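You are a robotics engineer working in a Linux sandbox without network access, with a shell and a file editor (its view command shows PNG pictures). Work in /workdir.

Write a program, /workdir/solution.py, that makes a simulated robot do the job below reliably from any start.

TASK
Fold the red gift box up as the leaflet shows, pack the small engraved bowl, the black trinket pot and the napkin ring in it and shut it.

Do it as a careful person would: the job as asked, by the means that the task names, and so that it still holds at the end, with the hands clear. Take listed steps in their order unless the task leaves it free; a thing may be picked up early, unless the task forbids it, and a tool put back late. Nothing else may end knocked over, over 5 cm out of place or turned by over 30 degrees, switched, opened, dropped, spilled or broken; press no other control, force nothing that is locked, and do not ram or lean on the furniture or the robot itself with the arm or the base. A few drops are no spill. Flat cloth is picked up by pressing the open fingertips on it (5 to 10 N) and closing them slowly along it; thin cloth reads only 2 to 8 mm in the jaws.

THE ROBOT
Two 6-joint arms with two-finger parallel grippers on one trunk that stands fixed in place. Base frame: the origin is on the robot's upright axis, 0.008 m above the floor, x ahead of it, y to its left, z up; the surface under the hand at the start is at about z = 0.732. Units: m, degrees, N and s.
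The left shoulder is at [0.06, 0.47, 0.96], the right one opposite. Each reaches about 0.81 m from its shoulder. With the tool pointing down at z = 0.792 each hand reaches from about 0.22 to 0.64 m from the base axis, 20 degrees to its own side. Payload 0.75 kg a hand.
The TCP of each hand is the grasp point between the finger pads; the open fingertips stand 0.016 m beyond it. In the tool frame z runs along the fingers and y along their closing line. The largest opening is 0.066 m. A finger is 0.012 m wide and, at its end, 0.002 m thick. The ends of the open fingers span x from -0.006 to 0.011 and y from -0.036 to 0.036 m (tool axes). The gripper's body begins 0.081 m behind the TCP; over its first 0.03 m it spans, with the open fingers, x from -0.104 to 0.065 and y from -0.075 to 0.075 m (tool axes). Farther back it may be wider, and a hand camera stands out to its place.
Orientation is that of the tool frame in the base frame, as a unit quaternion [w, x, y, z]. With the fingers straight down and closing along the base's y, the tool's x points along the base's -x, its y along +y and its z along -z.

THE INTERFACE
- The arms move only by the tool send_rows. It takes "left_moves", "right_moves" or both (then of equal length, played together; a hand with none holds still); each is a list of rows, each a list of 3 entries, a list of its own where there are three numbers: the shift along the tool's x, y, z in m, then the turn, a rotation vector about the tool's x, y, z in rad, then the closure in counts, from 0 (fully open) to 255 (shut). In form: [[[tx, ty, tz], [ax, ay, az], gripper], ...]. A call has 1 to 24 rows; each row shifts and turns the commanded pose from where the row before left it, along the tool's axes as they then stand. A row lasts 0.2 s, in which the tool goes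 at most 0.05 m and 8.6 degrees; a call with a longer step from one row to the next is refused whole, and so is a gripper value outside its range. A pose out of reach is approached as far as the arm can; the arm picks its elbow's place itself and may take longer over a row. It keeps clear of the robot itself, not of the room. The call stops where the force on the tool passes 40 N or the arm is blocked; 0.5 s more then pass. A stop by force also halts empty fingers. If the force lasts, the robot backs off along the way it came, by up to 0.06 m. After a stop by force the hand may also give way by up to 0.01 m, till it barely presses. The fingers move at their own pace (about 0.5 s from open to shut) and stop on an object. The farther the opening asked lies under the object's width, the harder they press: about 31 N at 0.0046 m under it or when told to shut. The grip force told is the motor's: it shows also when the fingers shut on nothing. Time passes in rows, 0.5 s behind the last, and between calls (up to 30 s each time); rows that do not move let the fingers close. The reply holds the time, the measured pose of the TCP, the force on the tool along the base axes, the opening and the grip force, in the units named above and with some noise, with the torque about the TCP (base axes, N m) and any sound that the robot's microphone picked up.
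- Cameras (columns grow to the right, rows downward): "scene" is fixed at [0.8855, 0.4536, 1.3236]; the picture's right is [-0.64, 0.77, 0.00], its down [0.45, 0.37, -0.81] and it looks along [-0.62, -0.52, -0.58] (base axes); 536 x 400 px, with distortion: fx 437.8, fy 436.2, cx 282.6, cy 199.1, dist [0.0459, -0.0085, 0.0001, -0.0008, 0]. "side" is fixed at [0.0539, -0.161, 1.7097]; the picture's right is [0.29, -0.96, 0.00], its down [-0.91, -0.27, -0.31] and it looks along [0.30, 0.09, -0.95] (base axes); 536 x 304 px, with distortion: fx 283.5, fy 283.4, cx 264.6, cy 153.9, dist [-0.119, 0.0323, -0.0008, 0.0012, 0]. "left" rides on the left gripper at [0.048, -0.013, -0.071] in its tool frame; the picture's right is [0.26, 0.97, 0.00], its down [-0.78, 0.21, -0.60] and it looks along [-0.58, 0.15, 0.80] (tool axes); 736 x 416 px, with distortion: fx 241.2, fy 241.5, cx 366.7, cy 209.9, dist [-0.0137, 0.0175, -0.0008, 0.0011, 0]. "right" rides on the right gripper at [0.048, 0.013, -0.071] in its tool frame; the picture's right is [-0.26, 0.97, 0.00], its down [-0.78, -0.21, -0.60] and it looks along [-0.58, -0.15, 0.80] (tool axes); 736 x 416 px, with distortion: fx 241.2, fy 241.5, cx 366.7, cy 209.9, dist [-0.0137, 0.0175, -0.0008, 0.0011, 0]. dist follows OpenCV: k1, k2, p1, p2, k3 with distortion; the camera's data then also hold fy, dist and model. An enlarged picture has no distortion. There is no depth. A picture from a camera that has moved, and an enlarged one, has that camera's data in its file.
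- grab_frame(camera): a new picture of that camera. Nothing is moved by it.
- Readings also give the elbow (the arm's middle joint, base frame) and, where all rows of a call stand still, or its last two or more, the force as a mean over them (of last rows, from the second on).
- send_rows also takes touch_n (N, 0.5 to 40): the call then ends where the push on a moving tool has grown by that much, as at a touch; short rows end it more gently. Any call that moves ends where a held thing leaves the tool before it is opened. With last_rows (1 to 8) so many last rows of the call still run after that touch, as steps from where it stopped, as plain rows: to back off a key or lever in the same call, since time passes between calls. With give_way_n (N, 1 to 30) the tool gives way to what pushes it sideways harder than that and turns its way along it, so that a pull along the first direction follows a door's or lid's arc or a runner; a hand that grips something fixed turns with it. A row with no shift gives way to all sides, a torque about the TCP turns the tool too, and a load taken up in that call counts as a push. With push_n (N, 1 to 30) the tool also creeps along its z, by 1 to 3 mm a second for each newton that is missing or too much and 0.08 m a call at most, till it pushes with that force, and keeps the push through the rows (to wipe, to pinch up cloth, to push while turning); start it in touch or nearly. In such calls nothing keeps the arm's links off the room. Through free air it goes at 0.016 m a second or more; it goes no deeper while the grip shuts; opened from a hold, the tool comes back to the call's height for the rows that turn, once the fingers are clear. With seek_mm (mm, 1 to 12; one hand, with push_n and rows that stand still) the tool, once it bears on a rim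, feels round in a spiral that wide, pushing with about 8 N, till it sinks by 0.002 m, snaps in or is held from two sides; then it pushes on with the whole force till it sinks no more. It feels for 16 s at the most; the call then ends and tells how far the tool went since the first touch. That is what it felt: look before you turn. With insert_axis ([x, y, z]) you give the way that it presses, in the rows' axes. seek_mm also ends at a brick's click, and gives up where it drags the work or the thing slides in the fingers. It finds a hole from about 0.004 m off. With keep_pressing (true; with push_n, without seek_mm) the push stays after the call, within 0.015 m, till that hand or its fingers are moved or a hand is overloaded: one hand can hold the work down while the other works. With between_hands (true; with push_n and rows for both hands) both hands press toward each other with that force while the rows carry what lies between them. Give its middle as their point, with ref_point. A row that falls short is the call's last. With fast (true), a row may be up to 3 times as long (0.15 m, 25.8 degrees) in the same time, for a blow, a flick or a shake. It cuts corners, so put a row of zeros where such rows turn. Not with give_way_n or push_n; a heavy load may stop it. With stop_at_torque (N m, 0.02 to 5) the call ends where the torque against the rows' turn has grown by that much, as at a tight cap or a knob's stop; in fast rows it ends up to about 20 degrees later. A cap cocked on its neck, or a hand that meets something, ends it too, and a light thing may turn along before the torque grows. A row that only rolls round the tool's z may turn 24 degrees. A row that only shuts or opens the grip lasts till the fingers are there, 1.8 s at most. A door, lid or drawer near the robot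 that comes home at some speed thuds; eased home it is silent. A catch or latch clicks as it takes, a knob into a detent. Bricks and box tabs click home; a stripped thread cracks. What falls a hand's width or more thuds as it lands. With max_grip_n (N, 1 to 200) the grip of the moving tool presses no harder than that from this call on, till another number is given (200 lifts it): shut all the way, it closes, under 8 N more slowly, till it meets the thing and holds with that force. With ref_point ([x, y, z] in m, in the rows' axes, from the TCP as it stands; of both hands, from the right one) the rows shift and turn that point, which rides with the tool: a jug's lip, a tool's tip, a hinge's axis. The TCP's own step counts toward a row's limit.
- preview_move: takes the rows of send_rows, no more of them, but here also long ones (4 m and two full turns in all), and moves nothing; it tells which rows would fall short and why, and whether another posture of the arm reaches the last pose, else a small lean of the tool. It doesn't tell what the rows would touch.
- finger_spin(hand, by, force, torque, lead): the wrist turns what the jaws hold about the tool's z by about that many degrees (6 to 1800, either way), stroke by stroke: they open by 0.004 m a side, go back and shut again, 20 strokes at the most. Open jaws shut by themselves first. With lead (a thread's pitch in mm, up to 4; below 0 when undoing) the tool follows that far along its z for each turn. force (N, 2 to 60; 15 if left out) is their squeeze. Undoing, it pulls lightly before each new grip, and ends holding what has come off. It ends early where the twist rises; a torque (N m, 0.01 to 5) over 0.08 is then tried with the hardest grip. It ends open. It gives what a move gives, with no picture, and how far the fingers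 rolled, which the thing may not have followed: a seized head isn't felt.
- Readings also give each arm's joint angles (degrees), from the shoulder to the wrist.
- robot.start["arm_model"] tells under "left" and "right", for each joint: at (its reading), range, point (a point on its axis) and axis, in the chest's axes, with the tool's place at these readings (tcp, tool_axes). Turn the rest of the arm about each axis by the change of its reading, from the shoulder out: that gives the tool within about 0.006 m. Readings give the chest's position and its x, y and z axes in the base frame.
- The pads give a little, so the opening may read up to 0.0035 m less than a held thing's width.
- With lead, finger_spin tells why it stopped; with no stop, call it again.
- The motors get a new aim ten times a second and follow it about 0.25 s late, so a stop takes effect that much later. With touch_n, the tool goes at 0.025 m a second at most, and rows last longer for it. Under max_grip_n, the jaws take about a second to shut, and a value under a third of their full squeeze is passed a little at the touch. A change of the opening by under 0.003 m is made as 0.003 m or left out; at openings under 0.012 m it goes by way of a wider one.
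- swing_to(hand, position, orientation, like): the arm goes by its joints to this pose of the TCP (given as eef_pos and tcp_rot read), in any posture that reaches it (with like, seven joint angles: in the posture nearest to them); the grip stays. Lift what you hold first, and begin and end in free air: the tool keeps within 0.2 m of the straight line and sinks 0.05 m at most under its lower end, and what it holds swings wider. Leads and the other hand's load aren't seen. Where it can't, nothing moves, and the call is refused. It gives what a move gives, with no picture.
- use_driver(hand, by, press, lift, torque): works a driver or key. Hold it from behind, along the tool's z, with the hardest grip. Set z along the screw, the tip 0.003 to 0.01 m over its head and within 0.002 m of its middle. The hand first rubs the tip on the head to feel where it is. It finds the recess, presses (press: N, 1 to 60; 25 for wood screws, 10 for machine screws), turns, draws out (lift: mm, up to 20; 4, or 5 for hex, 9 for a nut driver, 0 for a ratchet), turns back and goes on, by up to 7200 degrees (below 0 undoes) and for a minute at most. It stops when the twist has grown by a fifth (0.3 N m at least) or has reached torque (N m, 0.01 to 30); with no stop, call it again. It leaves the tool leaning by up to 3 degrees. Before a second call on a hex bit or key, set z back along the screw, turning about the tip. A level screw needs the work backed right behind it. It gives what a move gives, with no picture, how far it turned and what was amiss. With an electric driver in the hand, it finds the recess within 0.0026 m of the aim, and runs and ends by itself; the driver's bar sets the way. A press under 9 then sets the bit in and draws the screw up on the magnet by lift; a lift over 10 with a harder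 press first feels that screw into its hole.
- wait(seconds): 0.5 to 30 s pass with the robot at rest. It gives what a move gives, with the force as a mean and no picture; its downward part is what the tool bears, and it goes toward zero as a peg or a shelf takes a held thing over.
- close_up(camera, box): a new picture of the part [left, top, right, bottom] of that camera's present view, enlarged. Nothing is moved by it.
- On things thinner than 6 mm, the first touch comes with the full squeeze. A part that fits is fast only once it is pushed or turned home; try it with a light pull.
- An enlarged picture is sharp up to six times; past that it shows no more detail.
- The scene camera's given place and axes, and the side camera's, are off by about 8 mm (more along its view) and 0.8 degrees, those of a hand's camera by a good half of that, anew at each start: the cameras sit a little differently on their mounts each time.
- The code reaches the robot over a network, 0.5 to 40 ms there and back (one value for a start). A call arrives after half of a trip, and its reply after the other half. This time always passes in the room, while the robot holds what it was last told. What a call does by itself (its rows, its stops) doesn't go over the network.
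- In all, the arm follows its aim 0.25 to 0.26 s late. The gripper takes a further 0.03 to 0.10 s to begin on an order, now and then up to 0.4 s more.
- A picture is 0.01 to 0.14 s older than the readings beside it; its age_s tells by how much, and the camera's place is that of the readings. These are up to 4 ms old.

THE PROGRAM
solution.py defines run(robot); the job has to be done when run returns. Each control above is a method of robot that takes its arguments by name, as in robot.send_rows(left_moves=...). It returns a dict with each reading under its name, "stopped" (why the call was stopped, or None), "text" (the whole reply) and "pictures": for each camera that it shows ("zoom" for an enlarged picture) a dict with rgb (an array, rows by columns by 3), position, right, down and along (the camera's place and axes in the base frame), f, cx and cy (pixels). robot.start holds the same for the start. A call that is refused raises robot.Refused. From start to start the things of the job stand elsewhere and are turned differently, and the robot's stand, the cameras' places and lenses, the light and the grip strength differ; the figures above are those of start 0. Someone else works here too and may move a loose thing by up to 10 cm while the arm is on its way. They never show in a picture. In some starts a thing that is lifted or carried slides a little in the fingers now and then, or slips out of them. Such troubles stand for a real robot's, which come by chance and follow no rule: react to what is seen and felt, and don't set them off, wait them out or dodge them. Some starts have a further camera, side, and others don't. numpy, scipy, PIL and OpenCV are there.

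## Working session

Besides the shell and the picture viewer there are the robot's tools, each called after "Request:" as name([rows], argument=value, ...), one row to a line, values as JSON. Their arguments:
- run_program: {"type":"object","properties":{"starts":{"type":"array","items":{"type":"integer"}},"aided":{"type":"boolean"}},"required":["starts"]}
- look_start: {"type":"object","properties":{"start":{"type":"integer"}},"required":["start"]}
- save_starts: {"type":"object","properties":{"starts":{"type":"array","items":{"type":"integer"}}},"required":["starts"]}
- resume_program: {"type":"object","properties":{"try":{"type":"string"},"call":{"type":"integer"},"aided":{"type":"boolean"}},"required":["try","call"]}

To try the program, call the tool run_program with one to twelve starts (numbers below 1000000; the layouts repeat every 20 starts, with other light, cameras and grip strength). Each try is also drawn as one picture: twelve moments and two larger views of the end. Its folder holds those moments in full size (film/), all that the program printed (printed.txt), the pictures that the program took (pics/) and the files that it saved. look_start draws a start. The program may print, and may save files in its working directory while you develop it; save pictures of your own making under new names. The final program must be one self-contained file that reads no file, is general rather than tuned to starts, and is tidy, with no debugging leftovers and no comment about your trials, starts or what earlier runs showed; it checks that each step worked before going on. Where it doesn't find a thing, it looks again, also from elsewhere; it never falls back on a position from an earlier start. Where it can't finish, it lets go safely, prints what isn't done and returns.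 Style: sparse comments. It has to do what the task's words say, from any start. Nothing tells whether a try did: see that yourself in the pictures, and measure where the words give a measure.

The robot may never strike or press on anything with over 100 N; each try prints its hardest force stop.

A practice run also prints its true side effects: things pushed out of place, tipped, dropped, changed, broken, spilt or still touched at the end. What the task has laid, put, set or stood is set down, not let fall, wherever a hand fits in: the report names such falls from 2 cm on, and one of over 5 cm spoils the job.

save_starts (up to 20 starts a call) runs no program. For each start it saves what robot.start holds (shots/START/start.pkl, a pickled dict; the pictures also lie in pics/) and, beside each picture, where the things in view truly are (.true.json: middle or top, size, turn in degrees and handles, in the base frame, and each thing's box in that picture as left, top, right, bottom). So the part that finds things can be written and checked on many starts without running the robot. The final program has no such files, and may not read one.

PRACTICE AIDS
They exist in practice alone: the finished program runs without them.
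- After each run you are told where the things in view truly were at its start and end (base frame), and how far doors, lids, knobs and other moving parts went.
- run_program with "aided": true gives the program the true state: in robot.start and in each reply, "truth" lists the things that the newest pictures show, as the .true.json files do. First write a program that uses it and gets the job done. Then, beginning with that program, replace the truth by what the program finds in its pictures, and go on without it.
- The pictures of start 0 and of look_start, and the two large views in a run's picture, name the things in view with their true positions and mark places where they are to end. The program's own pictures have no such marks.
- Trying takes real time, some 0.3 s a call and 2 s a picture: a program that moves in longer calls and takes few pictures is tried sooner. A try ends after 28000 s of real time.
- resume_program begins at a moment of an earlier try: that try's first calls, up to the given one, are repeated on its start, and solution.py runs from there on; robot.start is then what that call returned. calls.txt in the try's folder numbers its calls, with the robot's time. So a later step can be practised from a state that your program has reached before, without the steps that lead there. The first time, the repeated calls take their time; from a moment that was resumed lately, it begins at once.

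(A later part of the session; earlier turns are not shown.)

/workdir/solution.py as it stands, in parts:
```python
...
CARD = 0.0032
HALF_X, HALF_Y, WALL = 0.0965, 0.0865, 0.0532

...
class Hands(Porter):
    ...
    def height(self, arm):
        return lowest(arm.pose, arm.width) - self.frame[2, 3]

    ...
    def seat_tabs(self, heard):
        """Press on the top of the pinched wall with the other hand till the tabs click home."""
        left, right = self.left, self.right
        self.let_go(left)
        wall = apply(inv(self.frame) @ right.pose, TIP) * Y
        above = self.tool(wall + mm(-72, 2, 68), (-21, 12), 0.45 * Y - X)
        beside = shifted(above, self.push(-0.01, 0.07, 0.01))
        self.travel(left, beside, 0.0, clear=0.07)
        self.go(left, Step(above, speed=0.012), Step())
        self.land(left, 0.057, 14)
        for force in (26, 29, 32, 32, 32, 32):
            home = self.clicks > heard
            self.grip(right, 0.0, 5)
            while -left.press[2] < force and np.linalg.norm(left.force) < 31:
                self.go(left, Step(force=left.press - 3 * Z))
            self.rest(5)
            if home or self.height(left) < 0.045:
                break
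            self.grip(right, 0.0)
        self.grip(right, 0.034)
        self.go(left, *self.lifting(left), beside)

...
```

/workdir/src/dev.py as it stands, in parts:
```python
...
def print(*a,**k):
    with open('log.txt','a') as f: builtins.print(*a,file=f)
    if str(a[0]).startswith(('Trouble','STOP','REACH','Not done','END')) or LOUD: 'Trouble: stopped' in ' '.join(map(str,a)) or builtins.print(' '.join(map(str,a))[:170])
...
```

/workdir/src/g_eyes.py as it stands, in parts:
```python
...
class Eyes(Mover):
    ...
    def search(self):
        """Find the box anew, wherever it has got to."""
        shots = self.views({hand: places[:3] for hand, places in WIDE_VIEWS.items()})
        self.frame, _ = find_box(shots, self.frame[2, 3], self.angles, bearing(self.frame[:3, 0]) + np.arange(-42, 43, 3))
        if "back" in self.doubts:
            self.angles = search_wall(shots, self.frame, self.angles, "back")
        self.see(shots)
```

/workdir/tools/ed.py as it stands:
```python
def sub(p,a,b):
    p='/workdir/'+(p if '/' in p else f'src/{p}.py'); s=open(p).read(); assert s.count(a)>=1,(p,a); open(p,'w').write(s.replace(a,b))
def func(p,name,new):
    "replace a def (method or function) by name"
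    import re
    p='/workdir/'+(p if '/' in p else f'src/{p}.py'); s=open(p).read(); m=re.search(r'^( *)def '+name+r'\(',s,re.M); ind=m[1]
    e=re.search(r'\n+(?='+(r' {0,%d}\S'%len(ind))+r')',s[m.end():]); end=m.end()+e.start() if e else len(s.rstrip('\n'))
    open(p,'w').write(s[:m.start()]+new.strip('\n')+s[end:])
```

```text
truly, at the start (base frame, m): red gift box middle [0.325, 0.139, 0.738], turned 7.0 degrees; small engraved bowl middle [0.333, -0.304, 0.747], turned 157.0 degrees; red gift box inside top [0.324, 0.14, 0.739], turned 7.0 degrees; black trinket pot middle [0.314, -0.172, 0.748], turned 27.0 degrees; napkin ring middle [0.423, -0.162, 0.749], turned 107.0 degrees; red gift box right side middle [0.447, 0.153, 0.738], turned to 0.0 degrees (shut 90.0, open 0.0); red gift box right front ear middle [0.46, 0.042, 0.738], turned to -0.0 degrees (shut 90.0, open 0.0); red gift box front wall middle [0.338, 0.026, 0.738], turned to -0.0 degrees (shut 90.0, open 0.0); red gift box right back ear middle [0.433, 0.265, 0.738], turned to 0.0 degrees (shut 90.0, open 0.0); red gift box back wall middle [0.311, 0.251, 0.738], turned to -0.0 degrees (shut 90.0, open 0.0); red gift box wall top middle [0.342, -0.004, 0.738], turned to -0.0 degrees (shut 90.0, open 0.0); red gift box inner wall middle [0.346, -0.033, 0.738], turned to -0.0 degrees (shut 90.0, open 0.0); leaflet middle [0.641, 0.178, 0.869], turned -107.0 degrees; red gift box left side middle [0.202, 0.124, 0.738], turned to 0.0 degrees (shut 90.0, open 0.0); red gift box left front ear middle [0.216, 0.012, 0.738], turned to -0.0 degrees (shut 90.0, open 0.0); red gift box left back ear middle [0.189, 0.235, 0.738], turned to 0.0 degrees (shut 90.0, open 0.0)
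truly, at the end (base frame, m): red gift box middle [0.372, -0.097, 0.738], turned -4.0 degrees; small engraved bowl middle [0.36, -0.129, 0.75], turned 121.0 degrees; red gift box inside top [0.372, -0.096, 0.739], turned -4.0 degrees; black trinket pot middle [0.321, -0.07, 0.751], turned -19.0 degrees; napkin ring middle [0.415, -0.078, 0.752], turned 93.0 degrees; red gift box wall top middle [0.366, -0.181, 0.791], turned to 92.0 degrees (shut 90.0, open 0.0); red gift box left front ear middle [0.3, -0.176, 0.764], turned to 89.6 degrees (shut 90.0, open 0.0); red gift box front wall middle [0.366, -0.184, 0.765], turned to 89.5 degrees (shut 90.0, open 0.0); red gift box inner wall middle [0.367, -0.177, 0.765], turned to 87.2 degrees (shut 90.0, open 0.0); red gift box lid flap middle [0.367, -0.172, 0.762], turned to 85.5 degrees (shut 90.0, open 0.0); red gift box right front ear middle [0.434, -0.185, 0.765], turned to 89.6 degrees (shut 90.0, open 0.0); red gift box lid middle [0.372, -0.09, 0.788], turned to 94.3 degrees (shut 90.0, open 0.0); red gift box left side middle [0.276, -0.091, 0.765], turned to 90.3 degrees (shut 90.0, open 0.0); red gift box left lid wing middle [0.282, -0.087, 0.767], turned to 94.4 degrees (shut 90.0, open 0.0); red gift box right lid wing middle [0.463, -0.099, 0.767], turned to 93.0 degrees (shut 90.0, open 0.0); red gift box right side middle [0.468, -0.104, 0.765], turned to 89.6 degrees (shut 90.0, open 0.0)
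truly, parts that move: red gift box right side turns from 90 (shut) to 0 (open) degrees: 0 at the start, 0 to 144.1 on the way, 89.6 at the end; red gift box right front ear turns from 90 (shut) to 0 (open) degrees: -0 at the start, -21.8 to 146.4 on the way, 89.6 at the end; red gift box front wall turns from 90 (shut) to 0 (open) degrees: -0 at the start, -0 to 90.5 on the way, 89.5 at the end; red gift box right back ear turns from 90 (shut) to 0 (open) degrees: 0 at the start, -21.8 to 150.4 on the way, 89.5 at the end; red gift box back wall turns from 90 (shut) to 0 (open) degrees: -0 at the start, -0.6 to 90.5 on the way, 88 at the end; red gift box wall top turns from 90 (shut) to 0 (open) degrees: -0 at the start, -0 to 101 on the way, 92 at the end; red gift box inner wall turns from 90 (shut) to 0 (open) degrees: -0 at the start, -0 to 99.5 on the way, 87.2 at the end; red gift box left side turns from 90 (shut) to 0 (open) degrees: 0 at the start, 0 to 146.8 on the way, 90.3 at the end

start 719: the program ran to its end; ended at 1424 s after 692 calls; force stops 0; side effects: none; picture: runs/121_start719/film.png
truly, at the start (base frame, m): red gift box middle [0.258, 0.208, 0.735], turned 4.0 degrees; small engraved bowl middle [0.463, -0.005, 0.745], turned -161.0 degrees; red gift box inside top [0.258, 0.21, 0.736], turned 4.0 degrees; black trinket pot middle [0.371, -0.173, 0.745], turned -134.0 degrees; napkin ring middle [0.316, -0.088, 0.745], turned 36.0 degrees; red gift box inner wall middle [0.271, 0.036, 0.735], turned to -0.0 degrees (shut 90.0, open 0.0); red gift box wall top middle [0.268, 0.065, 0.735], turned to -0.0 degrees (shut 90.0, open 0.0); red gift box front wall middle [0.266, 0.095, 0.735], turned to -0.0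 degrees (shut 90.0, open 0.0); red gift box right front ear middle [0.389, 0.105, 0.735], turned to -0.0 degrees (shut 90.0, open 0.0); red gift box right side middle [0.38, 0.217, 0.735], turned to 0.0 degrees (shut 90.0, open 0.0); red gift box left front ear middle [0.143, 0.087, 0.735], turned to -0.0 degrees (shut 90.0, open 0.0); red gift box right back ear middle [0.372, 0.329, 0.735], turned to 0.0 degrees (shut 90.0, open 0.0); red gift box back wall middle [0.249, 0.321, 0.735], turned to -0.0 degrees (shut 90.0, open 0.0); red gift box left side middle [0.135, 0.199, 0.735], turned to 0.0 degrees (shut 90.0, open 0.0); leaflet middle [0.646, 0.222, 0.866], turned -87.0 degrees; red gift box left back ear middle [0.127, 0.311, 0.735], turned to 0.0 degrees (shut 90.0, open 0.0)
truly, at the end (base frame, m): red gift box middle [0.373, -0.113, 0.735], turned -1.0 degrees; small engraved bowl middle [0.364, -0.14, 0.748], turned 88.0 degrees; red gift box inside top [0.373, -0.112, 0.736], turned -1.0 degrees; black trinket pot middle [0.326, -0.086, 0.748], turned -134.0 degrees; napkin ring middle [0.42, -0.089, 0.748], turned 36.0 degrees; red gift box wall top middle [0.371, -0.197, 0.788], turned to 92.6 degrees (shut 90.0, open 0.0); red gift box left front ear middle [0.303, -0.195, 0.761], turned to 89.6 degrees (shut 90.0, open 0.0); red gift box front wall middle [0.37, -0.2, 0.762], turned to 89.5 degrees (shut 90.0, open 0.0); red gift box inner wall middle [0.371, -0.193, 0.762], turned to 86.6 degrees (shut 90.0, open 0.0); red gift box lid flap middle [0.371, -0.189, 0.759], turned to 85.2 degrees (shut 90.0, open 0.0); red gift box right front ear middle [0.438, -0.198, 0.762], turned to 89.6 degrees (shut 90.0, open 0.0); red gift box left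 side middle [0.276, -0.111, 0.762], turned to 89.8 degrees (shut 90.0, open 0.0); red gift box left lid wing middle [0.282, -0.107, 0.764], turned to 92.9 degrees (shut 90.0, open 0.0); red gift box lid middle [0.373, -0.106, 0.785], turned to 94.5 degrees (shut 90.0, open 0.0); lamp arm middle [0.285, -0.679, 0.775], turned 94.0 degrees; lamp arm middle [0.335, -0.676, 0.775], turned 94.0 degrees
truly, parts that move: red gift box inner wall turns from 90 (shut) to 0 (open) degrees: -0 at the start, -0 to 99.7 on the way, 86.6 at the end; red gift box wall top turns from 90 (shut) to 0 (open) degrees: -0 at the start, -1.5 to 97.8 on the way, 92.6 at the end; red gift box front wall turns from 90 (shut) to 0 (open) degrees: -0 at the start, -0 to 90.6 on the way, 89.5 at the end; red gift box right front ear turns from 90 (shut) to 0 (open) degrees: -0 at the start, -20.8 to 148 on the way, 89.6 at the end; red gift box right side turns from 90 (shut) to 0 (open) degrees: 0 at the start, 0 to 143.8 on the way, 89.7 at the end; red gift box left front ear turns from 90 (shut) to 0 (open) degrees: -0 at the start, -27.9 to 144.7 on the way, 89.6 at the end; red gift box right back ear turns from 90 (shut) to 0 (open) degrees: 0 at the start, -20.8 to 149.4 on the way, 89.5 at the end; red gift box back wall turns from 90 (shut) to 0 (open) degrees: -0 at the start, -0.2 to 90.5 on the way, 87.8 at the end
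Trouble: a thing isn't where it was
```

```bash
cd /workdir; head -3 runs/121_start710/calls.txt | cut -c1-250; for s in 710 711 716 717; do echo == $s; grep -n -i -E "stop|left the" runs/121_start$s/calls.txt | cut -c1-260; done; ls runs/121_start710 runs/121_start710/film; ls runs/121_start710/pics | wc -l
```

```text
1 1.7 s swing_to
2 3.2 s swing_to
3 5.8 s send_rows
== 710
== 711
== 716
== 717
runs/121_start710:
calls.txt
film
film.png
pics
printed.txt
solution.py

runs/121_start710/film:
00_0s.png
01_38s.png
02_98s.png
03_143s.png
04_234s.png
05_330s.png
06_519s.png
07_720s.png
08_889s.png
09_1044s.png
10_1290s.png
11_1468s.png
352
```

View /workdir/runs/121_start711/film.png

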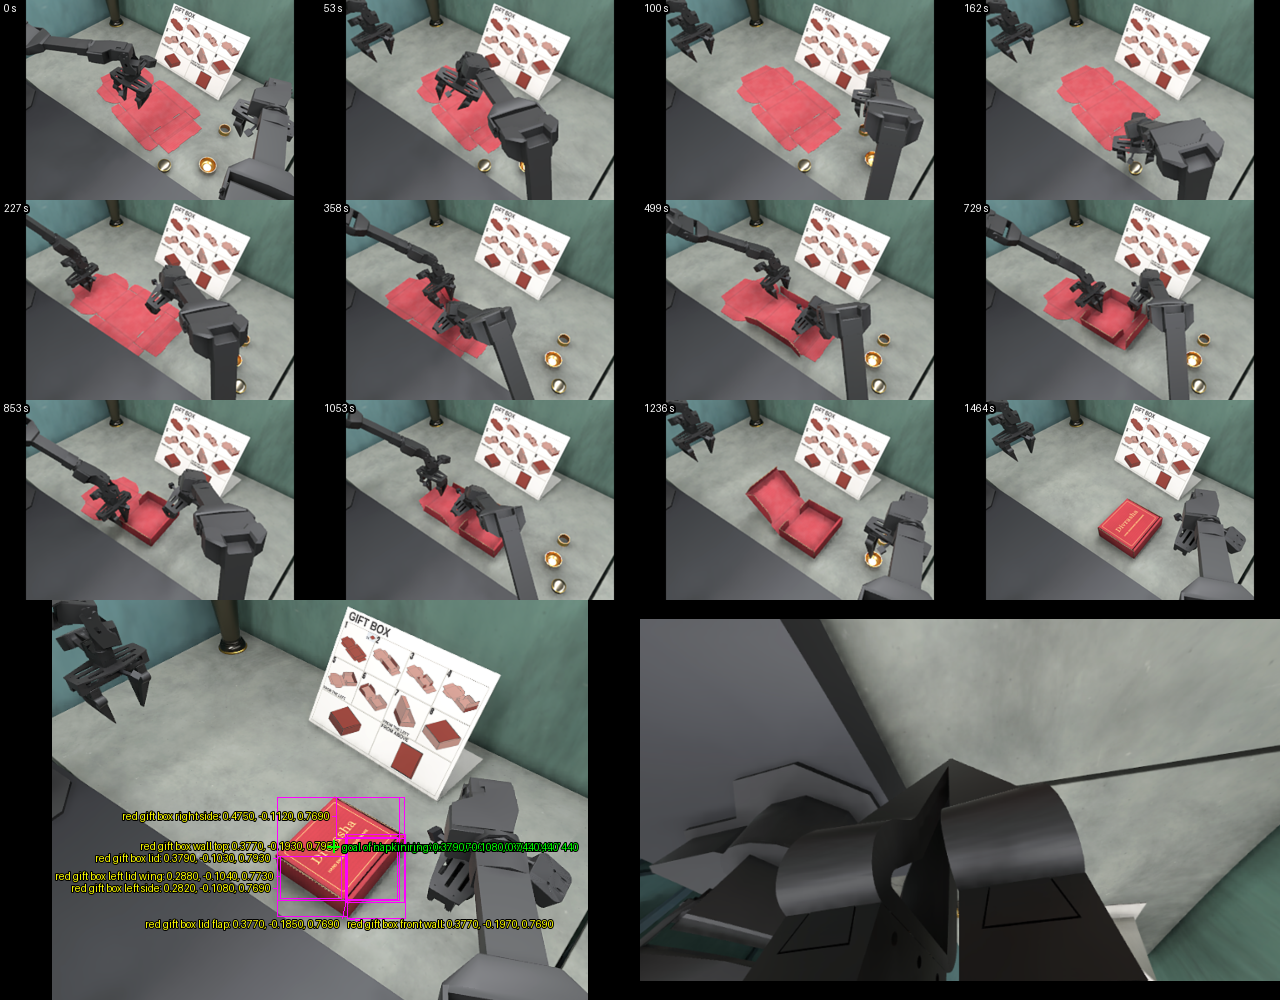

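```bash
cd /workdir && python3 - <<'E'
import cv2,glob,numpy as np
ims=[]
for d in sorted(glob.glob('runs/121_*')):
    im=cv2.imread(sorted(glob.glob(d+'/film/*.png'))[-1]); im=cv2.resize(im,(320,240),interpolation=cv2.INTER_AREA); cv2.putText(im,d[-3:],(5,20),0,.6,(0,255,255),2); ims.append(im)
cv2.imwrite('/tmp/a.png',np.vstack([np.hstack(ims[:5]),np.hstack(ims[5:])]))
E
sed -n '/^class Mover/,$p' src/d_arm.py
```

```text
class Mover:
    def __init__(self, robot):
        self.robot = robot
        self.arms = {hand: Arm(robot.start, hand) for hand in HANDS}
        self.left, self.right = self.arms.values()
        self.clicks = 0

    def other(self, arm):
        return self.right if arm is self.left else self.left

    def took(self, reply):
        self.reply = reply
        self.clicks += reply["text"].count("click")
        for arm in self.arms.values():
            arm.update(reply)
            if reply["stopped"] or "out of reach" in reply["text"]:
                arm.command, arm.adrift = read_pose(reply, arm.hand), True
        return reply

    def swing(self, arm, T):
        """Go by the joints, after which the commanded pose is known again."""
        q, _ = arm.joints(T, arm.q)
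        command = arm.chain.fk(q)
        x, y, z, w = Rotation.from_matrix(command[:3, :3]).as_quat()
        like = np.zeros(7)
        like[arm.chain.real] = q
        self.took(self.robot.swing_to(hand=arm.hand, position=command[:3, 3].tolist(), orientation=[w, x, y, z],
                                      like=like.tolist()))
        arm.command, arm.adrift = command, False
        arm.relax()

    def play(self, plans, carrying=False):
        """Run the hands through their lists of steps, side by side."""
        try:
            track = list(self.commands(plans))
            while track:
                track = self.send(track)
                stop = self.reply["stopped"]
                if stop and (carrying or "left the tool" not in stop) or "out of reach" in self.reply["text"]:
                    raise Failed(stop or "a pose was out of reach")
        except Failed:
            for arm in plans:
                arm.relax()
            raise

    def commands(self, plans):
        for i in range(max(map(len, plans.values()))):
            legs = {}
            for arm, steps in plans.items():
                step = steps[i] if i < len(steps) else Step()
                start = arm.goal
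                legs[arm] = (start, start if step.T is None else step.T, arm.opening,
                             arm.opening if step.opening is None else step.opening, arm.press,
                             arm.press if step.force is None else np.asarray(step.force, float), step.speed)
            count = max(max(1, math.ceil(gap(a, b)[0] / speed), math.ceil(gap(a, b)[1] / min(7, 500 * speed)))
                        for a, b, *_, speed in legs.values())
            for s in np.arange(1, count + 1) / count:
                row = {arm: (arm.command, arm.opening) for arm in self.arms.values()}
                for arm, (a, b, open0, open1, press0, press1, _) in legs.items():
                    arm.opening, arm.press = open0 + s * (open1 - open0), press0 + s * (press1 - press0)
                    row[arm] = arm.lead_to(between(a, b, s), arm.press), arm.opening
                yield row

    def send(self, track):
        """Send as much of a track of commands as one call takes, and return the part that didn't run."""
        rows, done, counts = {arm: [] for arm in track[0]}, 0, []
        while done < len(track) and len(counts) < 24:
            counts.append(done)
            ways = [gap(arm.command, T) for arm, (T, _) in track[done].items()]
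            parts = max(math.ceil(max(distance / 0.049, angle / 8.4, 1e-9)) for distance, angle in ways)
            for arm, (T, opening) in track[done].items():
                there = between(arm.command, T, 1 / parts)
                row, arm.command = inv(arm.command) @ there, there
                rows[arm].append([row[:3, 3].tolist(), rotvec(row[:3, :3]).tolist(), round(255 * (1 - opening / OPEN))])
            done += parts == 1
        reply = self.took(self.robot.send_rows(**{arm.hand + "_moves": r for arm, r in rows.items()}))
        row = re.search(r"row (\d+)", reply["stopped"] or "")
        return track[counts[int(row[1]) - 1] if row else done:]

    def go(self, arm, *steps, carrying=False):
        self.play({arm: [s if isinstance(s, Step) else Step(s) for s in steps]}, carrying)

    def grip(self, arm, opening, most=200):
        arm.opening = opening
        row = [[0, 0, 0], [0, 0, 0], round(255 * (1 - opening / OPEN))]
        self.took(self.robot.send_rows(**{arm.hand + "_moves": [row] * 2}, max_grip_n=most))

    def rest(self, seconds):
        self.took(self.robot.wait(seconds=seconds))

    def shot(self, arm):
        return Shot(self.robot.grab_frame(camera=arm.hand)["pictures"][arm.hand], arm)
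```

View /tmp/a.png

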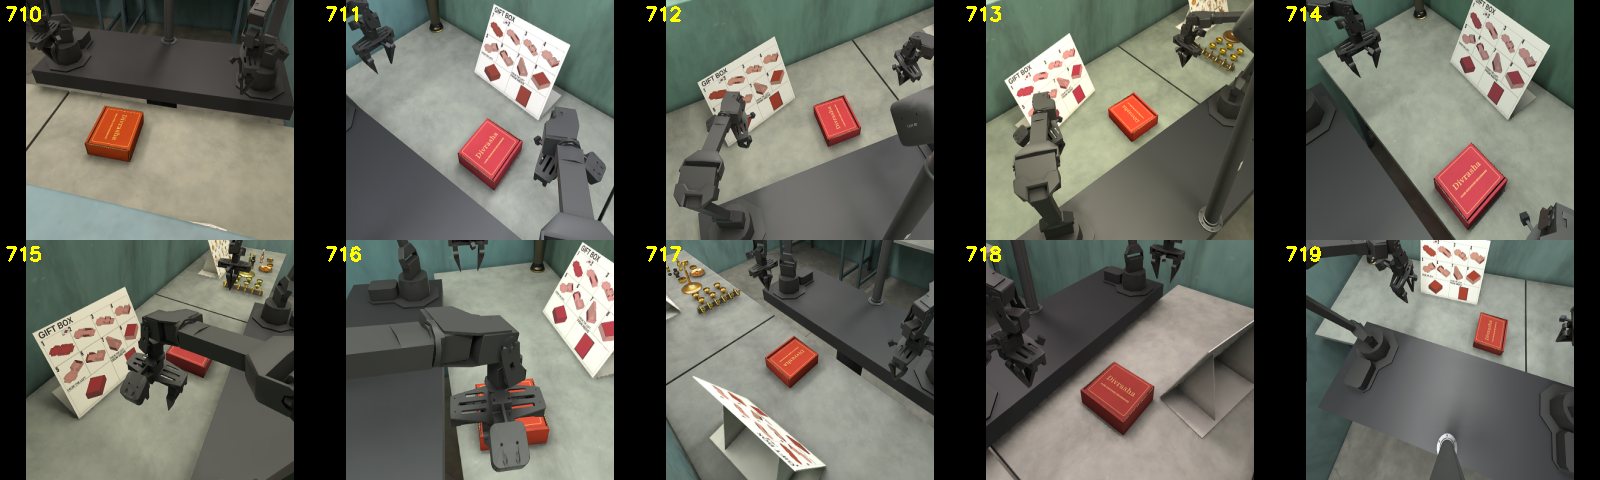

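```bash
cd /workdir && python3 - <<'E'
import ast,re,collections
s=open('solution.py').read(); t=ast.parse(s)
words=collections.Counter(re.findall(r'\w+',s))
names={n.name for n in ast.walk(t) if isinstance(n,(ast.FunctionDef,ast.ClassDef))}|{n.id for n in ast.walk(t) if isinstance(n,ast.Name) and isinstance(n.ctx,ast.Store)}|{n.attr for n in ast.walk(t) if isinstance(n,ast.Attribute) and isinstance(n.ctx,ast.Store)}
print('used once:',[n for n in names if words[n]<2])
for f in ast.walk(t):
    if isinstance(f,ast.FunctionDef):
        used={n.id for n in ast.walk(f) if isinstance(n,ast.Name) and isinstance(n.ctx,ast.Load)}
        un=[a.arg for a in f.args.args if a.arg not in used and a.arg!='self']+[n.id for n in ast.walk(f) if isinstance(n,ast.Name) and isinstance(n.ctx,ast.Store) and n.id not in used and n.id!='_']
        if un: print('unused',f.name,un)
print('max line',max(map(len,s.splitlines())))
E
head -20 solution.py; grep -n "#" solution.py; grep -n -E "print|open\(|truth|pickle|imwrite" solution.py; cmp solution.py runs/121_start710/solution.py && echo same
```

```text
used once: ['HALF_X']
max line 129
import collections
import contextlib
import functools
import itertools
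import math
import re

import cv2
import numpy as np
from scipy.signal import fftconvolve
from scipy.spatial import cKDTree
from scipy.spatial.transform import Rotation

HANDS = ("left", "right")
X, Y, Z = np.eye(3)


def unit(v):
    v = np.asarray(v, float)
    return v / max(np.linalg.norm(v), 1e-12)
124:# The blank in its own frame: x toward the far side wall, y toward the lid, z up, origin mid-floor.
215:# Cross-sections of a finger from its tip back, in the tool's frame with y from the closing face.
287:# Per joint: stiffness (N m per degree), friction's play (degrees), and play and sag per N m of weight borne.
830:# Views of the table: fingertip x, y and height, lean toward x and y, and the way that the camera looks.
969:# The fingertip's x and y for the views of the part of the table where the things lie.
1272:        # Leaving toward the middle draws the side most of the way upright again.
1434:        # A lid that has been folded before gives way more easily, so its flap is met lower down.
1450:# Where the box lies for its folds: x, y, and a point of its frame that needs table under it and room from the robot.
1459:# A flap that is lifted off the table. `lift` and `sweep` say where the right hand holds (x, y) and where along the edge
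1460:# the left hand works, in mm; `leans` are the right hand's, then the left's along the edge and outward.
1674:                print("Trouble:", trouble)
1704:        print("Not done:", ", ".join(step[0] for step in steps))
same
```

```bash
cd /workdir && grep -h -E "^(high|STOP)" runs/11[23]_*/log.txt | awk '{print $1,$3,$4}' | sort | uniq -c | sort -rn | head -20; grep -E "^(high|STOP)" runs/11[23]_*/log.txt | awk -F'[ ,]' '{f=sqrt($5*$5+$6*$6+$7*$7); if (f>36||$1~/STOP/) print}' | cut -c6-120 | head -30; ./bb
```

```text
     16 high fold_flap>lift_flap>lift_flap right
     10 high ld_front>raise_front>lift_flap>lift_flap left
     10 high fold_front>seat_tabs>seat_tabs>rest>rest left
      9 high fold_front>seat_tabs>seat_tabs left
      7 high fold_front>seat_tabs>seat_tabs>grip left
      5 STOP fold_front>roll_front row
      2 high raise_back>crease_back right
      2 high lay_out>bring>shove left
      1 high raise_back>hold>land right
      1 high raise_back>crease_back>rest>rest right
      1 high raise_back>crease_back>grip right
      1 high fold_front>raise_front>see_front>view left
      1 high fold_flap>look>view right
      1 high fold_flap>lift_flap>lift_flap left
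      1 high fold_flap>hold_and_see>look>view right
112_start501/log.txt:STOP 353 fold_front>roll_front row 1 (right hand): the held thing left the tool
112_start508/log.txt:high 199 fold_flap>lift_flap>lift_flap right 21,13,27
112_start508/log.txt:STOP 354 fold_front>roll_front row 1 (right hand): the held thing left the tool
112_start511/log.txt:STOP 350 fold_front>roll_front row 1 (right hand): the held thing left the tool
112_start513/log.txt:STOP 343 fold_front>roll_front row 1 (right hand): the held thing left the tool
113_start516/log.txt:high 218 fold_flap>lift_flap>lift_flap right 23,14,24
113_start516/log.txt:STOP 368 fold_front>roll_front row 1 (right hand): the held thing left the tool
113_start516/log.txt:high 393 fold_front>seat_tabs>seat_tabs left 9,-23,28
113_start517/log.txt:high 374 fold_front>seat_tabs>seat_tabs left 9,-20,30
113_start517/log.txt:high 375 fold_front>seat_tabs>seat_tabs>rest>rest left 8,-19,32
113_start517/log.txt:high 376 fold_front>seat_tabs>seat_tabs>grip left 8,-18,33
113_start518/log.txt:high 379 fold_front>seat_tabs>seat_tabs left 6,-16,32
113_start623/log.txt:high 195 fold_flap>lift_flap>lift_flap right 23,13,25
```

Request:
run_program(starts=[710,716,717], aided=true)

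```text
start 710: the program ran to its end; ended at 1445 s after 691 calls; force stops 0; side effects: none; picture: runs/122_start710/film.png
truly, at the start (base frame, m): red gift box middle [0.343, 0.128, 0.745], turned 20.0 degrees; small engraved bowl middle [0.274, -0.149, 0.756], turned -125.0 degrees; red gift box inside top [0.342, 0.13, 0.746], turned 20.0 degrees; black trinket pot middle [0.416, -0.207, 0.755], turned 72.0 degrees; napkin ring middle [0.535, -0.049, 0.755], turned 116.0 degrees; red gift box inner wall middle [0.401, -0.034, 0.745], turned to -0.0 degrees (shut 90.0, open 0.0); red gift box left front ear middle [0.265, -0.02, 0.745], turned to -0.0 degrees (shut 90.0, open 0.0); red gift box wall top middle [0.391, -0.007, 0.745], turned to -0.0 degrees (shut 90.0, open 0.0); red gift box left side middle [0.227, 0.086, 0.745], turned to 0.0 degrees (shut 90.0, open 0.0); red gift box front wall middle [0.381, 0.021, 0.745], turned to -0.0 degrees (shut 90.0, open 0.0); red gift box left back ear middle [0.189, 0.192, 0.745], turned to 0.0 degrees (shut 90.0, open 0.0); red gift box back wall middle [0.304, 0.234, 0.745], turned to -0.0 degrees (shut 90.0, open 0.0); red gift box right side middle [0.459, 0.17, 0.745], turned to 0.0 degrees (shut 90.0, open 0.0); red gift box right front ear middle [0.497, 0.064, 0.745], turned to -0.0 degrees (shut 90.0, open 0.0); red gift box left lid wing middle [0.16, 0.301, 0.745], turned to 0.0 degrees (shut 90.0, open 0.0); red gift box lid middle [0.267, 0.336, 0.745], turned to -0.0 degrees (shut 90.0, open 0.0)
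truly, at the end (base frame, m): red gift box middle [0.374, -0.111, 0.745], turned 1.0 degrees; small engraved bowl middle [0.383, -0.142, 0.759], turned -32.0 degrees; red gift box inside top [0.374, -0.11, 0.746], turned 1.0 degrees; black trinket pot middle [0.425, -0.088, 0.758], turned 42.0 degrees; napkin ring middle [0.325, -0.087, 0.758], turned 86.0 degrees; red gift box wall top middle [0.375, -0.195, 0.798], turned to 93.8 degrees (shut 90.0, open 0.0); red gift box left front ear middle [0.308, -0.195, 0.771], turned to 89.6 degrees (shut 90.0, open 0.0); red gift box front wall middle [0.375, -0.198, 0.771], turned to 89.5 degrees (shut 90.0, open 0.0); red gift box lid flap middle [0.375, -0.186, 0.778], turned to 88.0 degrees (shut 90.0, open 0.0); red gift box inner wall middle [0.375, -0.191, 0.771], turned to 85.4 degrees (shut 90.0, open 0.0); red gift box right front ear middle [0.442, -0.194, 0.771], turned to 89.6 degrees (shut 90.0, open 0.0); red gift box left lid wing middle [0.283, -0.109, 0.778], turned to 91.7 degrees (shut 90.0, open 0.0); red gift box lid middle [0.374, -0.104, 0.799], turned to 91.6 degrees (shut 90.0, open 0.0); red gift box left side middle [0.278, -0.112, 0.771], turned to 89.7 degrees (shut 90.0, open 0.0); red gift box right lid wing middle [0.464, -0.107, 0.778], turned to 94.9 degrees (shut 90.0, open 0.0); red gift box right side middle [0.471, -0.11, 0.771], turned to 89.7 degrees (shut 90.0, open 0.0)
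truly, parts that move: red gift box inner wall turns from 90 (shut) to 0 (open) degrees: -0 at the start, -0 to 109.9 on the way, 85.4 at the end; red gift box left front ear turns from 90 (shut) to 0 (open) degrees: -0 at the start, -31.5 to 148.2 on the way, 89.6 at the end; red gift box wall top turns from 90 (shut) to 0 (open) degrees: -0 at the start, -0 to 107 on the way, 93.8 at the end; red gift box left side turns from 90 (shut) to 0 (open) degrees: 0 at the start, 0 to 147.7 on the way, 89.7 at the end; red gift box front wall turns from 90 (shut) to 0 (open) degrees: -0 at the start, -0 to 90.5 on the way, 89.5 at the end; red gift box left back ear turns from 90 (shut) to 0 (open) degrees: 0 at the start, -31.4 to 147.7 on the way, 89.5 at the end; red gift box back wall turns from 90 (shut) to 0 (open) degrees: -0 at the start, -0.8 to 90.5 on the way, 87.6 at the end; red gift box right side turns from 90 (shut) to 0 (open) degrees: 0 at the start, 0 to 144.9 on the way, 89.7 at the end
STOP 360 fold_front>roll_front row 1 (right hand): the held thing left the tool
END B=88 F=90 K=88 L=92 T=94

start 716: the program ran to its end; ended at 1456 s after 710 calls; force stops 0; side effects: none; picture: runs/122_start716/film.png
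truly, at the start (base frame, m): red gift box middle [0.346, 0.193, 0.745], turned -2.0 degrees; small engraved bowl middle [0.309, -0.2, 0.755], turned -93.0 degrees; red gift box inside top [0.346, 0.195, 0.747], turned -2.0 degrees; black trinket pot middle [0.556, -0.229, 0.756], turned 6.0 degrees; napkin ring middle [0.494, -0.062, 0.757], turned -151.0 degrees; red gift box inner wall middle [0.34, 0.021, 0.745], turned to -0.0 degrees (shut 90.0, open 0.0); red gift box wall top middle [0.341, 0.05, 0.745], turned to -0.0 degrees (shut 90.0, open 0.0); red gift box front wall middle [0.342, 0.08, 0.745], turned to -0.0 degrees (shut 90.0, open 0.0); red gift box left front ear middle [0.219, 0.085, 0.745], turned to -0.0 degrees (shut 90.0, open 0.0); red gift box left side middle [0.223, 0.198, 0.745], turned to 0.0 degrees (shut 90.0, open 0.0); red gift box right front ear middle [0.465, 0.076, 0.745], turned to -0.0 degrees (shut 90.0, open 0.0); red gift box right side middle [0.469, 0.189, 0.745], turned to 0.0 degrees (shut 90.0, open 0.0); red gift box back wall middle [0.35, 0.306, 0.745], turned to -0.0 degrees (shut 90.0, open 0.0); red gift box left back ear middle [0.227, 0.31, 0.745], turned to 0.0 degrees (shut 90.0, open 0.0); red gift box right back ear middle [0.473, 0.301, 0.745], turned to 0.0 degrees (shut 90.0, open 0.0); red gift box lid middle [0.354, 0.414, 0.745], turned to 0.0 degrees (shut 90.0, open 0.0)
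truly, at the end (base frame, m): red gift box middle [0.379, -0.111, 0.745], turned -1.0 degrees; small engraved bowl middle [0.388, -0.143, 0.758], turned -10.0 degrees; red gift box inside top [0.379, -0.11, 0.747], turned -1.0 degrees; black trinket pot middle [0.435, -0.09, 0.759], turned -24.0 degrees; napkin ring middle [0.334, -0.081, 0.76], turned 164.0 degrees; red gift box wall top middle [0.378, -0.195, 0.798], turned to 93.6 degrees (shut 90.0, open 0.0); red gift box left front ear middle [0.311, -0.194, 0.772], turned to 89.6 degrees (shut 90.0, open 0.0); red gift box front wall middle [0.378, -0.198, 0.772], turned to 89.5 degrees (shut 90.0, open 0.0); red gift box inner wall middle [0.378, -0.191, 0.772], turned to 85.7 degrees (shut 90.0, open 0.0); red gift box lid flap middle [0.378, -0.186, 0.769], turned to 85.2 degrees (shut 90.0, open 0.0); red gift box right front ear middle [0.445, -0.196, 0.772], turned to 89.6 degrees (shut 90.0, open 0.0); red gift box left side middle [0.283, -0.11, 0.772], turned to 89.9 degrees (shut 90.0, open 0.0); red gift box left lid wing middle [0.289, -0.105, 0.774], turned to 94.5 degrees (shut 90.0, open 0.0); red gift box lid middle [0.379, -0.104, 0.795], turned to 94.5 degrees (shut 90.0, open 0.0); red gift box right lid wing middle [0.47, -0.108, 0.774], turned to 93.9 degrees (shut 90.0, open 0.0); red gift box right side middle [0.476, -0.113, 0.772], turned to 89.7 degrees (shut 90.0, open 0.0)
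truly, parts that move: red gift box inner wall turns from 90 (shut) to 0 (open) degrees: -0 at the start, -0 to 96.5 on the way, 85.7 at the end; red gift box wall top turns from 90 (shut) to 0 (open) degrees: -0 at the start, -0 to 109.1 on the way, 93.6 at the end; red gift box front wall turns from 90 (shut) to 0 (open) degrees: -0 at the start, -0 to 90.5 on the way, 89.5 at the end; red gift box left front ear turns from 90 (shut) to 0 (open) degrees: -0 at the start, -27.3 to 145.8 on the way, 89.6 at the end; red gift box left side turns from 90 (shut) to 0 (open) degrees: 0 at the start, 0 to 146.1 on the way, 89.9 at the end; red gift box right front ear turns from 90 (shut) to 0 (open) degrees: -0 at the start, -21.7 to 149.7 on the way, 89.6 at the end; red gift box right side turns from 90 (shut) to 0 (open) degrees: 0 at the start, 0 to 144.1 on the way, 89.7 at the end; red gift box back wall turns from 90 (shut) to 0 (open) degrees: -0 at the start, -0.8 to 90.5 on the way, 87.8 at the end
Trouble: a thing isn't where it was
END B=88 F=90 K=85 L=94 T=94

start 717: the program ran to its end; ended at 1394 s after 683 calls; force stops 1, the hardest at 40 N; side effects: none; picture: runs/122_start717/film.png
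truly, at the start (base frame, m): red gift box middle [0.443, 0.056, 0.749], turned 3.0 degrees; small engraved bowl middle [0.28, -0.258, 0.76], turned -167.0 degrees; red gift box inside top [0.443, 0.058, 0.75], turned 3.0 degrees; black trinket pot middle [0.314, -0.156, 0.759], turned -75.0 degrees; napkin ring middle [0.606, -0.182, 0.76], turned -163.0 degrees; red gift box left side middle [0.32, 0.049, 0.749], turned to 0.0 degrees (shut 90.0, open 0.0); red gift box left front ear middle [0.327, -0.063, 0.749], turned to -0.0 degrees (shut 90.0, open 0.0); red gift box left back ear middle [0.314, 0.161, 0.749], turned to 0.0 degrees (shut 90.0, open 0.0); red gift box front wall middle [0.45, -0.057, 0.749], turned to -0.0 degrees (shut 90.0, open 0.0); red gift box back wall middle [0.436, 0.169, 0.749], turned to -0.0 degrees (shut 90.0, open 0.0); red gift box wall top middle [0.452, -0.087, 0.749], turned to -0.0 degrees (shut 90.0, open 0.0); red gift box inner wall middle [0.453, -0.116, 0.749], turned to -0.0 degrees (shut 90.0, open 0.0); red gift box right side middle [0.566, 0.063, 0.749], turned to 0.0 degrees (shut 90.0, open 0.0); red gift box left lid wing middle [0.317, 0.274, 0.749], turned to 0.0 degrees (shut 90.0, open 0.0); red gift box right front ear middle [0.573, -0.049, 0.749], turned to -0.0 degrees (shut 90.0, open 0.0); red gift box right back ear middle [0.559, 0.176, 0.749], turned to 0.0 degrees (shut 90.0, open 0.0)
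truly, at the end (base frame, m): red gift box middle [0.387, -0.103, 0.749], turned 0.0 degrees; small engraved bowl middle [0.389, -0.134, 0.763], turned -78.0 degrees; red gift box inside top [0.387, -0.101, 0.75], turned 0.0 degrees; black trinket pot middle [0.34, -0.075, 0.762], turned -120.0 degrees; napkin ring middle [0.436, -0.078, 0.763], turned -163.0 degrees; red gift box wall top middle [0.386, -0.187, 0.802], turned to 90.8 degrees (shut 90.0, open 0.0); red gift box left front ear middle [0.319, -0.186, 0.775], turned to 89.6 degrees (shut 90.0, open 0.0); red gift box front wall middle [0.386, -0.19, 0.775], turned to 89.5 degrees (shut 90.0, open 0.0); red gift box inner wall middle [0.386, -0.183, 0.775], turned to 88.4 degrees (shut 90.0, open 0.0); red gift box lid flap middle [0.386, -0.178, 0.779], turned to 87.3 degrees (shut 90.0, open 0.0); red gift box right front ear middle [0.453, -0.187, 0.775], turned to 89.6 degrees (shut 90.0, open 0.0); red gift box left lid wing middle [0.295, -0.099, 0.781], turned to 91.4 degrees (shut 90.0, open 0.0); red gift box left side middle [0.29, -0.102, 0.775], turned to 89.6 degrees (shut 90.0, open 0.0); red gift box lid middle [0.387, -0.096, 0.802], turned to 92.4 degrees (shut 90.0, open 0.0); red gift box right lid wing middle [0.477, -0.1, 0.781], turned to 95.1 degrees (shut 90.0, open 0.0); red gift box right side middle [0.483, -0.104, 0.775], turned to 89.6 degrees (shut 90.0, open 0.0)
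truly, parts that move: red gift box left side turns from 90 (shut) to 0 (open) degrees: 0 at the start, 0 to 146.7 on the way, 89.6 at the end; red gift box left front ear turns from 90 (shut) to 0 (open) degrees: -0 at the start, -27.9 to 147.7 on the way, 89.6 at the end; red gift box left back ear turns from 90 (shut) to 0 (open) degrees: 0 at the start, -27.9 to 147.3 on the way, 89.5 at the end; red gift box front wall turns from 90 (shut) to 0 (open) degrees: -0 at the start, -0.1 to 90.5 on the way, 89.5 at the end; red gift box back wall turns from 90 (shut) to 0 (open) degrees: -0 at the start, -1.3 to 90.5 on the way, 87.6 at the end; red gift box wall top turns from 90 (shut) to 0 (open) degrees: -0 at the start, -2.3 to 102.1 on the way, 90.8 at the end; red gift box inner wall turns from 90 (shut) to 0 (open) degrees: -0 at the start, -0 to 109.9 on the way, 88.4 at the end; red gift box right side turns from 90 (shut) to 0 (open) degrees: 0 at the start, 0 to 146.7 on the way, 89.6 at the end
STOP 370 fold_front>seat_tabs>seat_tabs>rest>rest ft hand):  40 N
REACH left hand row 3 (row 3: the arm would meet the other arm; short by 0.005 m and 0.0 degrees)
Trouble: a pose was out of reach
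REACH left hand row 1 (row 1: the arm would meet the other arm; short by 0.038 m and 3.0 degrees)
REACH left hand row 3 (row 3: the arm would meet the other arm; short by 0.02 m and 0.0 degrees)
END B=88 F=90 K=87 L=92 T=91
```

```bash
cd /workdir && cp bak/final_120.py solution.py; sed -n '/rolled/,/KEEP 09/p' runs/122_start717/log.txt | cut -c1-220; echo; for d in runs/122_start71[06] runs/113_start51[5-8]; do sed -n '/rocked/,/KEEP 08/p' $d/log.txt | grep -E "rest|SOUND" | grep -v ^high | cut -c1-150; echo; done
```

```text
353 rolled r[18,-77,14] e[-2,1,-2] F[0,-2,-5][-2,0,5] w30 | F=89 I=59 T=98 fFE=90 fS=90 nFE=90 nS=90
356 rocked r[18,-83,13] e[0,0,0] F[0,-1,-6][6,7,-2] w9 | F=90 I=109 T=71 fS=88 nS=89
SOUND heard: click, click
366 rest l[-76,-78,55] e[-3,5,-3] F[0,-1,-23][4,-6,29] w0 r[16,-84,13] e[-2,-1,0] F[1,0,-5][1,4,-7] w9 | I=89 T=91 box=384,-10,749y1 fS=89
high 369 fold_front>seat_tabs>seat_tabs left 7,-16,32
STOP 370 fold_front>seat_tabs>seat_tabs>rest>rest ft hand):  40 N
370 rest l[-74,-78,57] e[-1,5,-1] F[1,-1,-3][-1,3,0] w0 r[15,-83,12] e[-3,0,0] F[0,0,-5][-1,0,0] w9 | T=92 box=384,-9,749y0 fS=90 nS=90
REACH left hand row 3 (row 3: the arm would meet the other arm; short by 0.005 m and 0.0 degrees)
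Trouble: a pose was out of reach
REACH left hand row 1 (row 1: the arm would meet the other arm; short by 0.038 m and 3.0 degrees)
REACH left hand row 3 (row 3: the arm would meet the other arm; short by 0.02 m and 0.0 degrees)
382 see 0.86 385,-7,748y-0 F89 T61 I24 nFE84 | I=88 T=91
KEEP 08 382
== 8 squaring the back ears
387 see 0.89 384,-9,748y-0  | 
395 see 0.92 371,-6,748y-1  | box=370,-5,749y0
399 see 0.95 371,-4,748y-1 nBE87 fBE88 | B=-1 F=89 box=370,-5,750y0t1
401 see 0.95 370,-5,748y-1 nBE87 fBE88 | F=90 box=370,-6,750y0t1
KEEP 09 402

SOUND heard: click, click
388 rest l[-74,-76,56] e[-1,4,-1] F[-1,0,-21][5,-10,26] w0 r[22,-79,26] e[0,0,5] F[-1,0,-3][4,7,-7] w9 | I=89 T=92 box=385,-7,751y0t4 fS=89 nW=1
392 rest l[-75,-75,56] e[-2,5,-2] F[0,-2,-26][2,-6,31] w0 r[22,-79,26] e[-1,1,5] F[0,-1,-2][2,4,-7] w9 | I=87 T=94 box=384,-6,751y0t4 fS=90 nS=90

404 rest l[-74,-80,54] e[-2,3,-3] F[-1,2,-16][8,-17,25] w0 r[22,-83,12] e[0,0,-1] F[1,0,-9][-6,-3,5] w9 | I=88 T=93 fS=90

355 rest l[-75,-62,32] e[-2,21,-25] F[-6,5,-1][6,-6,18] w0 r[15,-85,14] e[-2,-2,1] F[-2,-2,15][0,5,0] w9 | I=106 T=74 box=380,-15,748y-2 nS=88
SOUND heard: click, click
428 rest l[-76,-78,55] e[-3,4,-2] F[0,0,-22][6,-13,31] w0 r[20,-83,14] e[-2,1,-1] F[0,-1,1][5,9,-5] w9 | I=88 T=92 box=383,-16,748y-2 fS=90 nS=90

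SOUND heard: click, click
390 rest l[-74,-75,56] e[-1,4,-1] F[1,-3,-27][5,-11,24] w0 r[22,-80,31] e[0,2,8] F[1,-1,-4][4,7,-7] w9 | I=91 T=90 box=392,-5,755y0t6 fS=89 nS=89 nW=1
394 rest l[-75,-74,56] e[-2,5,-1] F[-1,0,-26][6,-15,29] w0 r[21,-79,31] e[-1,2,8] F[1,-1,-3][6,7,-7] w9 | I=88 T=92 box=391,-5,755y-1t6 fS=90 nS=90

375 rest l[-75,-77,53] e[-2,5,-4] F[-3,4,-17][8,-19,32] w0 r[19,-84,14] e[-1,-1,0] F[0,-1,-2][5,8,-5] w9 | I=87 T=94 fS=90 nS=90

380 rest l[-75,-78,54] e[-2,5,-3] F[-2,2,-18][3,-6,33] w0 r[12,-85,16] e[-4,-2,1] F[2,0,-1][2,6,-9] w9 | I=88 T=93 box=374,-8,739y-2 fS=90
```

```bash
cd /workdir && for d in runs/098_* runs/10[236]_* runs/11[23]_* runs/122_*; do [ -f $d/log.txt ] && echo -n "${d:14}:" && sed -n '/KEEP 07/,/KEEP 08/p' $d/log.txt | grep -v ^high | grep -E -o "rolled|rocked| rest l|click" | sed 's/rolled/R/;s/rocked/K/;s/ rest l/p/;s/click/c/' | tr -d '\n' && echo -n " other:$(sed '/KEEP 07/,/KEEP 08/d' $d/log.txt | grep -c click)  "; done; echo
```

```text
201:RpKccpp other:0  203:RKccpp other:0  205:RKccpp other:0  214:RKccpp other:0  216:RKccpp other:0  219:RKccpp other:0  200:RccKp other:0  207:RppKppppppRKccpp other:0  217:RpKccpp other:0  218:RccKp other:0  400: other:0  402:RpKccpp other:0  404:RKccpp other:0  406:RKccpp other:0  407:RKccpp other:0  409:RpccKp other:0  412:RpKccpp other:0  413:RccKp other:0  408: other:0  501:RKccpp other:0  508:RKccpp other:0  510:RKccpp other:0  511:RKccpp other:0  512:RccKp other:0  513:RKccpp other:0  514:RpKccpp other:0  515:RKpccRKp other:0  516:RpKccpp other:0  517:RccKp other:0  518:RccKp other:0  519:RKccpp other:0  620:RKccpp other:0  622:RccKp other:0  623:RccKp other:0  710:RppKccpp other:0  716:RccKp other:0  717:RKccpp other:0  
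```

```bash
cd /workdir && python3 - <<'E'
import glob,re
for f in sorted(glob.glob('runs/10[236]_*/log.txt')+glob.glob('runs/11[23]_*/log.txt')+glob.glob('runs/122_*/log.txt')):
    t=open(f).read()
    if 'KEEP 08' not in t: continue
    T=None; out=[]; on=False
    for l in t[:t.find('KEEP 09')].splitlines():
        m=re.search(r' T=(-?\d+)',l)
        if m: T=m[1]
        if 'click' in l: out.append('c')
        if ' rocked' in l: out.append('K'+T); on=True
        if ' rest l' in l and on:
            F=re.search(r'\]\[([-\d,]+)\]',l)[1]; n=sum(int(v)**2 for v in F.split(','))**.5; out.append(f'p{T}/{n:.0f}N')
    print(f[14:17],*out,'end',T,end=' | ')
E
```

```text
200 c K81 p90/31N end 92 | 207 K60 p61/30N p59/33N p59/34N p59/34N p59/33N p59/33N K71 c p91/30N p92/37N end 93 | 217 K70 c p91/25N p94/31N end 94 | 218 c K82 p93/32N end 93 | 402 K69 c p91/32N p92/32N end 93 | 404 K68 c p90/25N p93/33N end 94 | 406 K77 c p92/35N p94/35N end 94 | 407 K69 c p90/27N p93/30N end 93 | 409 c K80 p91/30N end 95 | 412 K70 c p91/31N p94/34N end 93 | 413 c K81 p93/32N end 93 | 501 K70 c p90/31N p92/31N end 93 | 508 K72 c p91/29N p94/31N end 93 | 510 K71 c p91/32N p92/33N end 94 | 511 K73 c p89/22N p94/34N end 93 | 512 c K82 p94/32N end 94 | 513 K74 c p89/23N p92/29N end 92 | 514 K71 c p92/34N p94/33N end 93 | 515 K72 p74/20N c K81 p92/34N end 93 | 516 K69 c p90/27N p92/33N end 93 | 517 c K81 p94/38N end 94 | 518 c K81 p93/34N end 93 | 519 K78 c p92/33N p92/34N end 92 | 620 K70 c p91/32N p92/35N end 92 | 622 c K83 p94/35N end 94 | 623 c K81 p92/31N end 92 | 710 K70 c p92/28N p94/32N end 94 | 716 c K84 p93/31N end 94 | 717 K71 c p91/30N p92/3N end 91 | 
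```

```bash
cd /workdir && PYTHONPATH=tools python3 - <<'E'
from ed import *
sub('i_hands','''            home = self.clicks > heard
''','')
sub('i_hands','if home or self.height(left) < 0.045:','if self.clicks > heard or self.height(left) < 0.045:')
sub('b_model','HALF_X, HALF_Y, WALL = 0.0965, 0.0865, 0.0532','HALF_Y, WALL = 0.0865, 0.0532')
s=open('src/a_geom.py').read()
open('src/a_geom.py','w').write('"""Fold the gift box in the leaflet\'s order, pack the bowl, the pot and the napkin ring in it, and shut it."""\n'+s)
E
grep -n HALF_X src/[a-j]_*.py src/dev.py tools/dry.py; ./b 'range(0,20,4)' q | tail; rm -f log.txt; ./bfinal; head -4 solution.py; diff solution.py bak/final_120.py; cp solution.py bak/final_123.py; rm -rf bak/src_123; cp -r src bak/src_123
```

```text
0 rows 4696
4 rows 4749
8 rows 4677
12 rows 4723
16 rows 4798
1704 solution.py
"""Fold the gift box in the leaflet's order, pack the bowl, the pot and the napkin ring in it, and shut it."""
import collections
import contextlib
import functools
1d0
< """Fold the gift box in the leaflet's order, pack the bowl, the pot and the napkin ring in it, and shut it."""
127c126
< HALF_Y, WALL = 0.0865, 0.0532
---
> HALF_X, HALF_Y, WALL = 0.0965, 0.0865, 0.0532
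1371a1371
>             home = self.clicks > heard
1376c1376
<             if self.clicks > heard or self.height(left) < 0.045:
---
>             if home or self.height(left) < 0.045:
```

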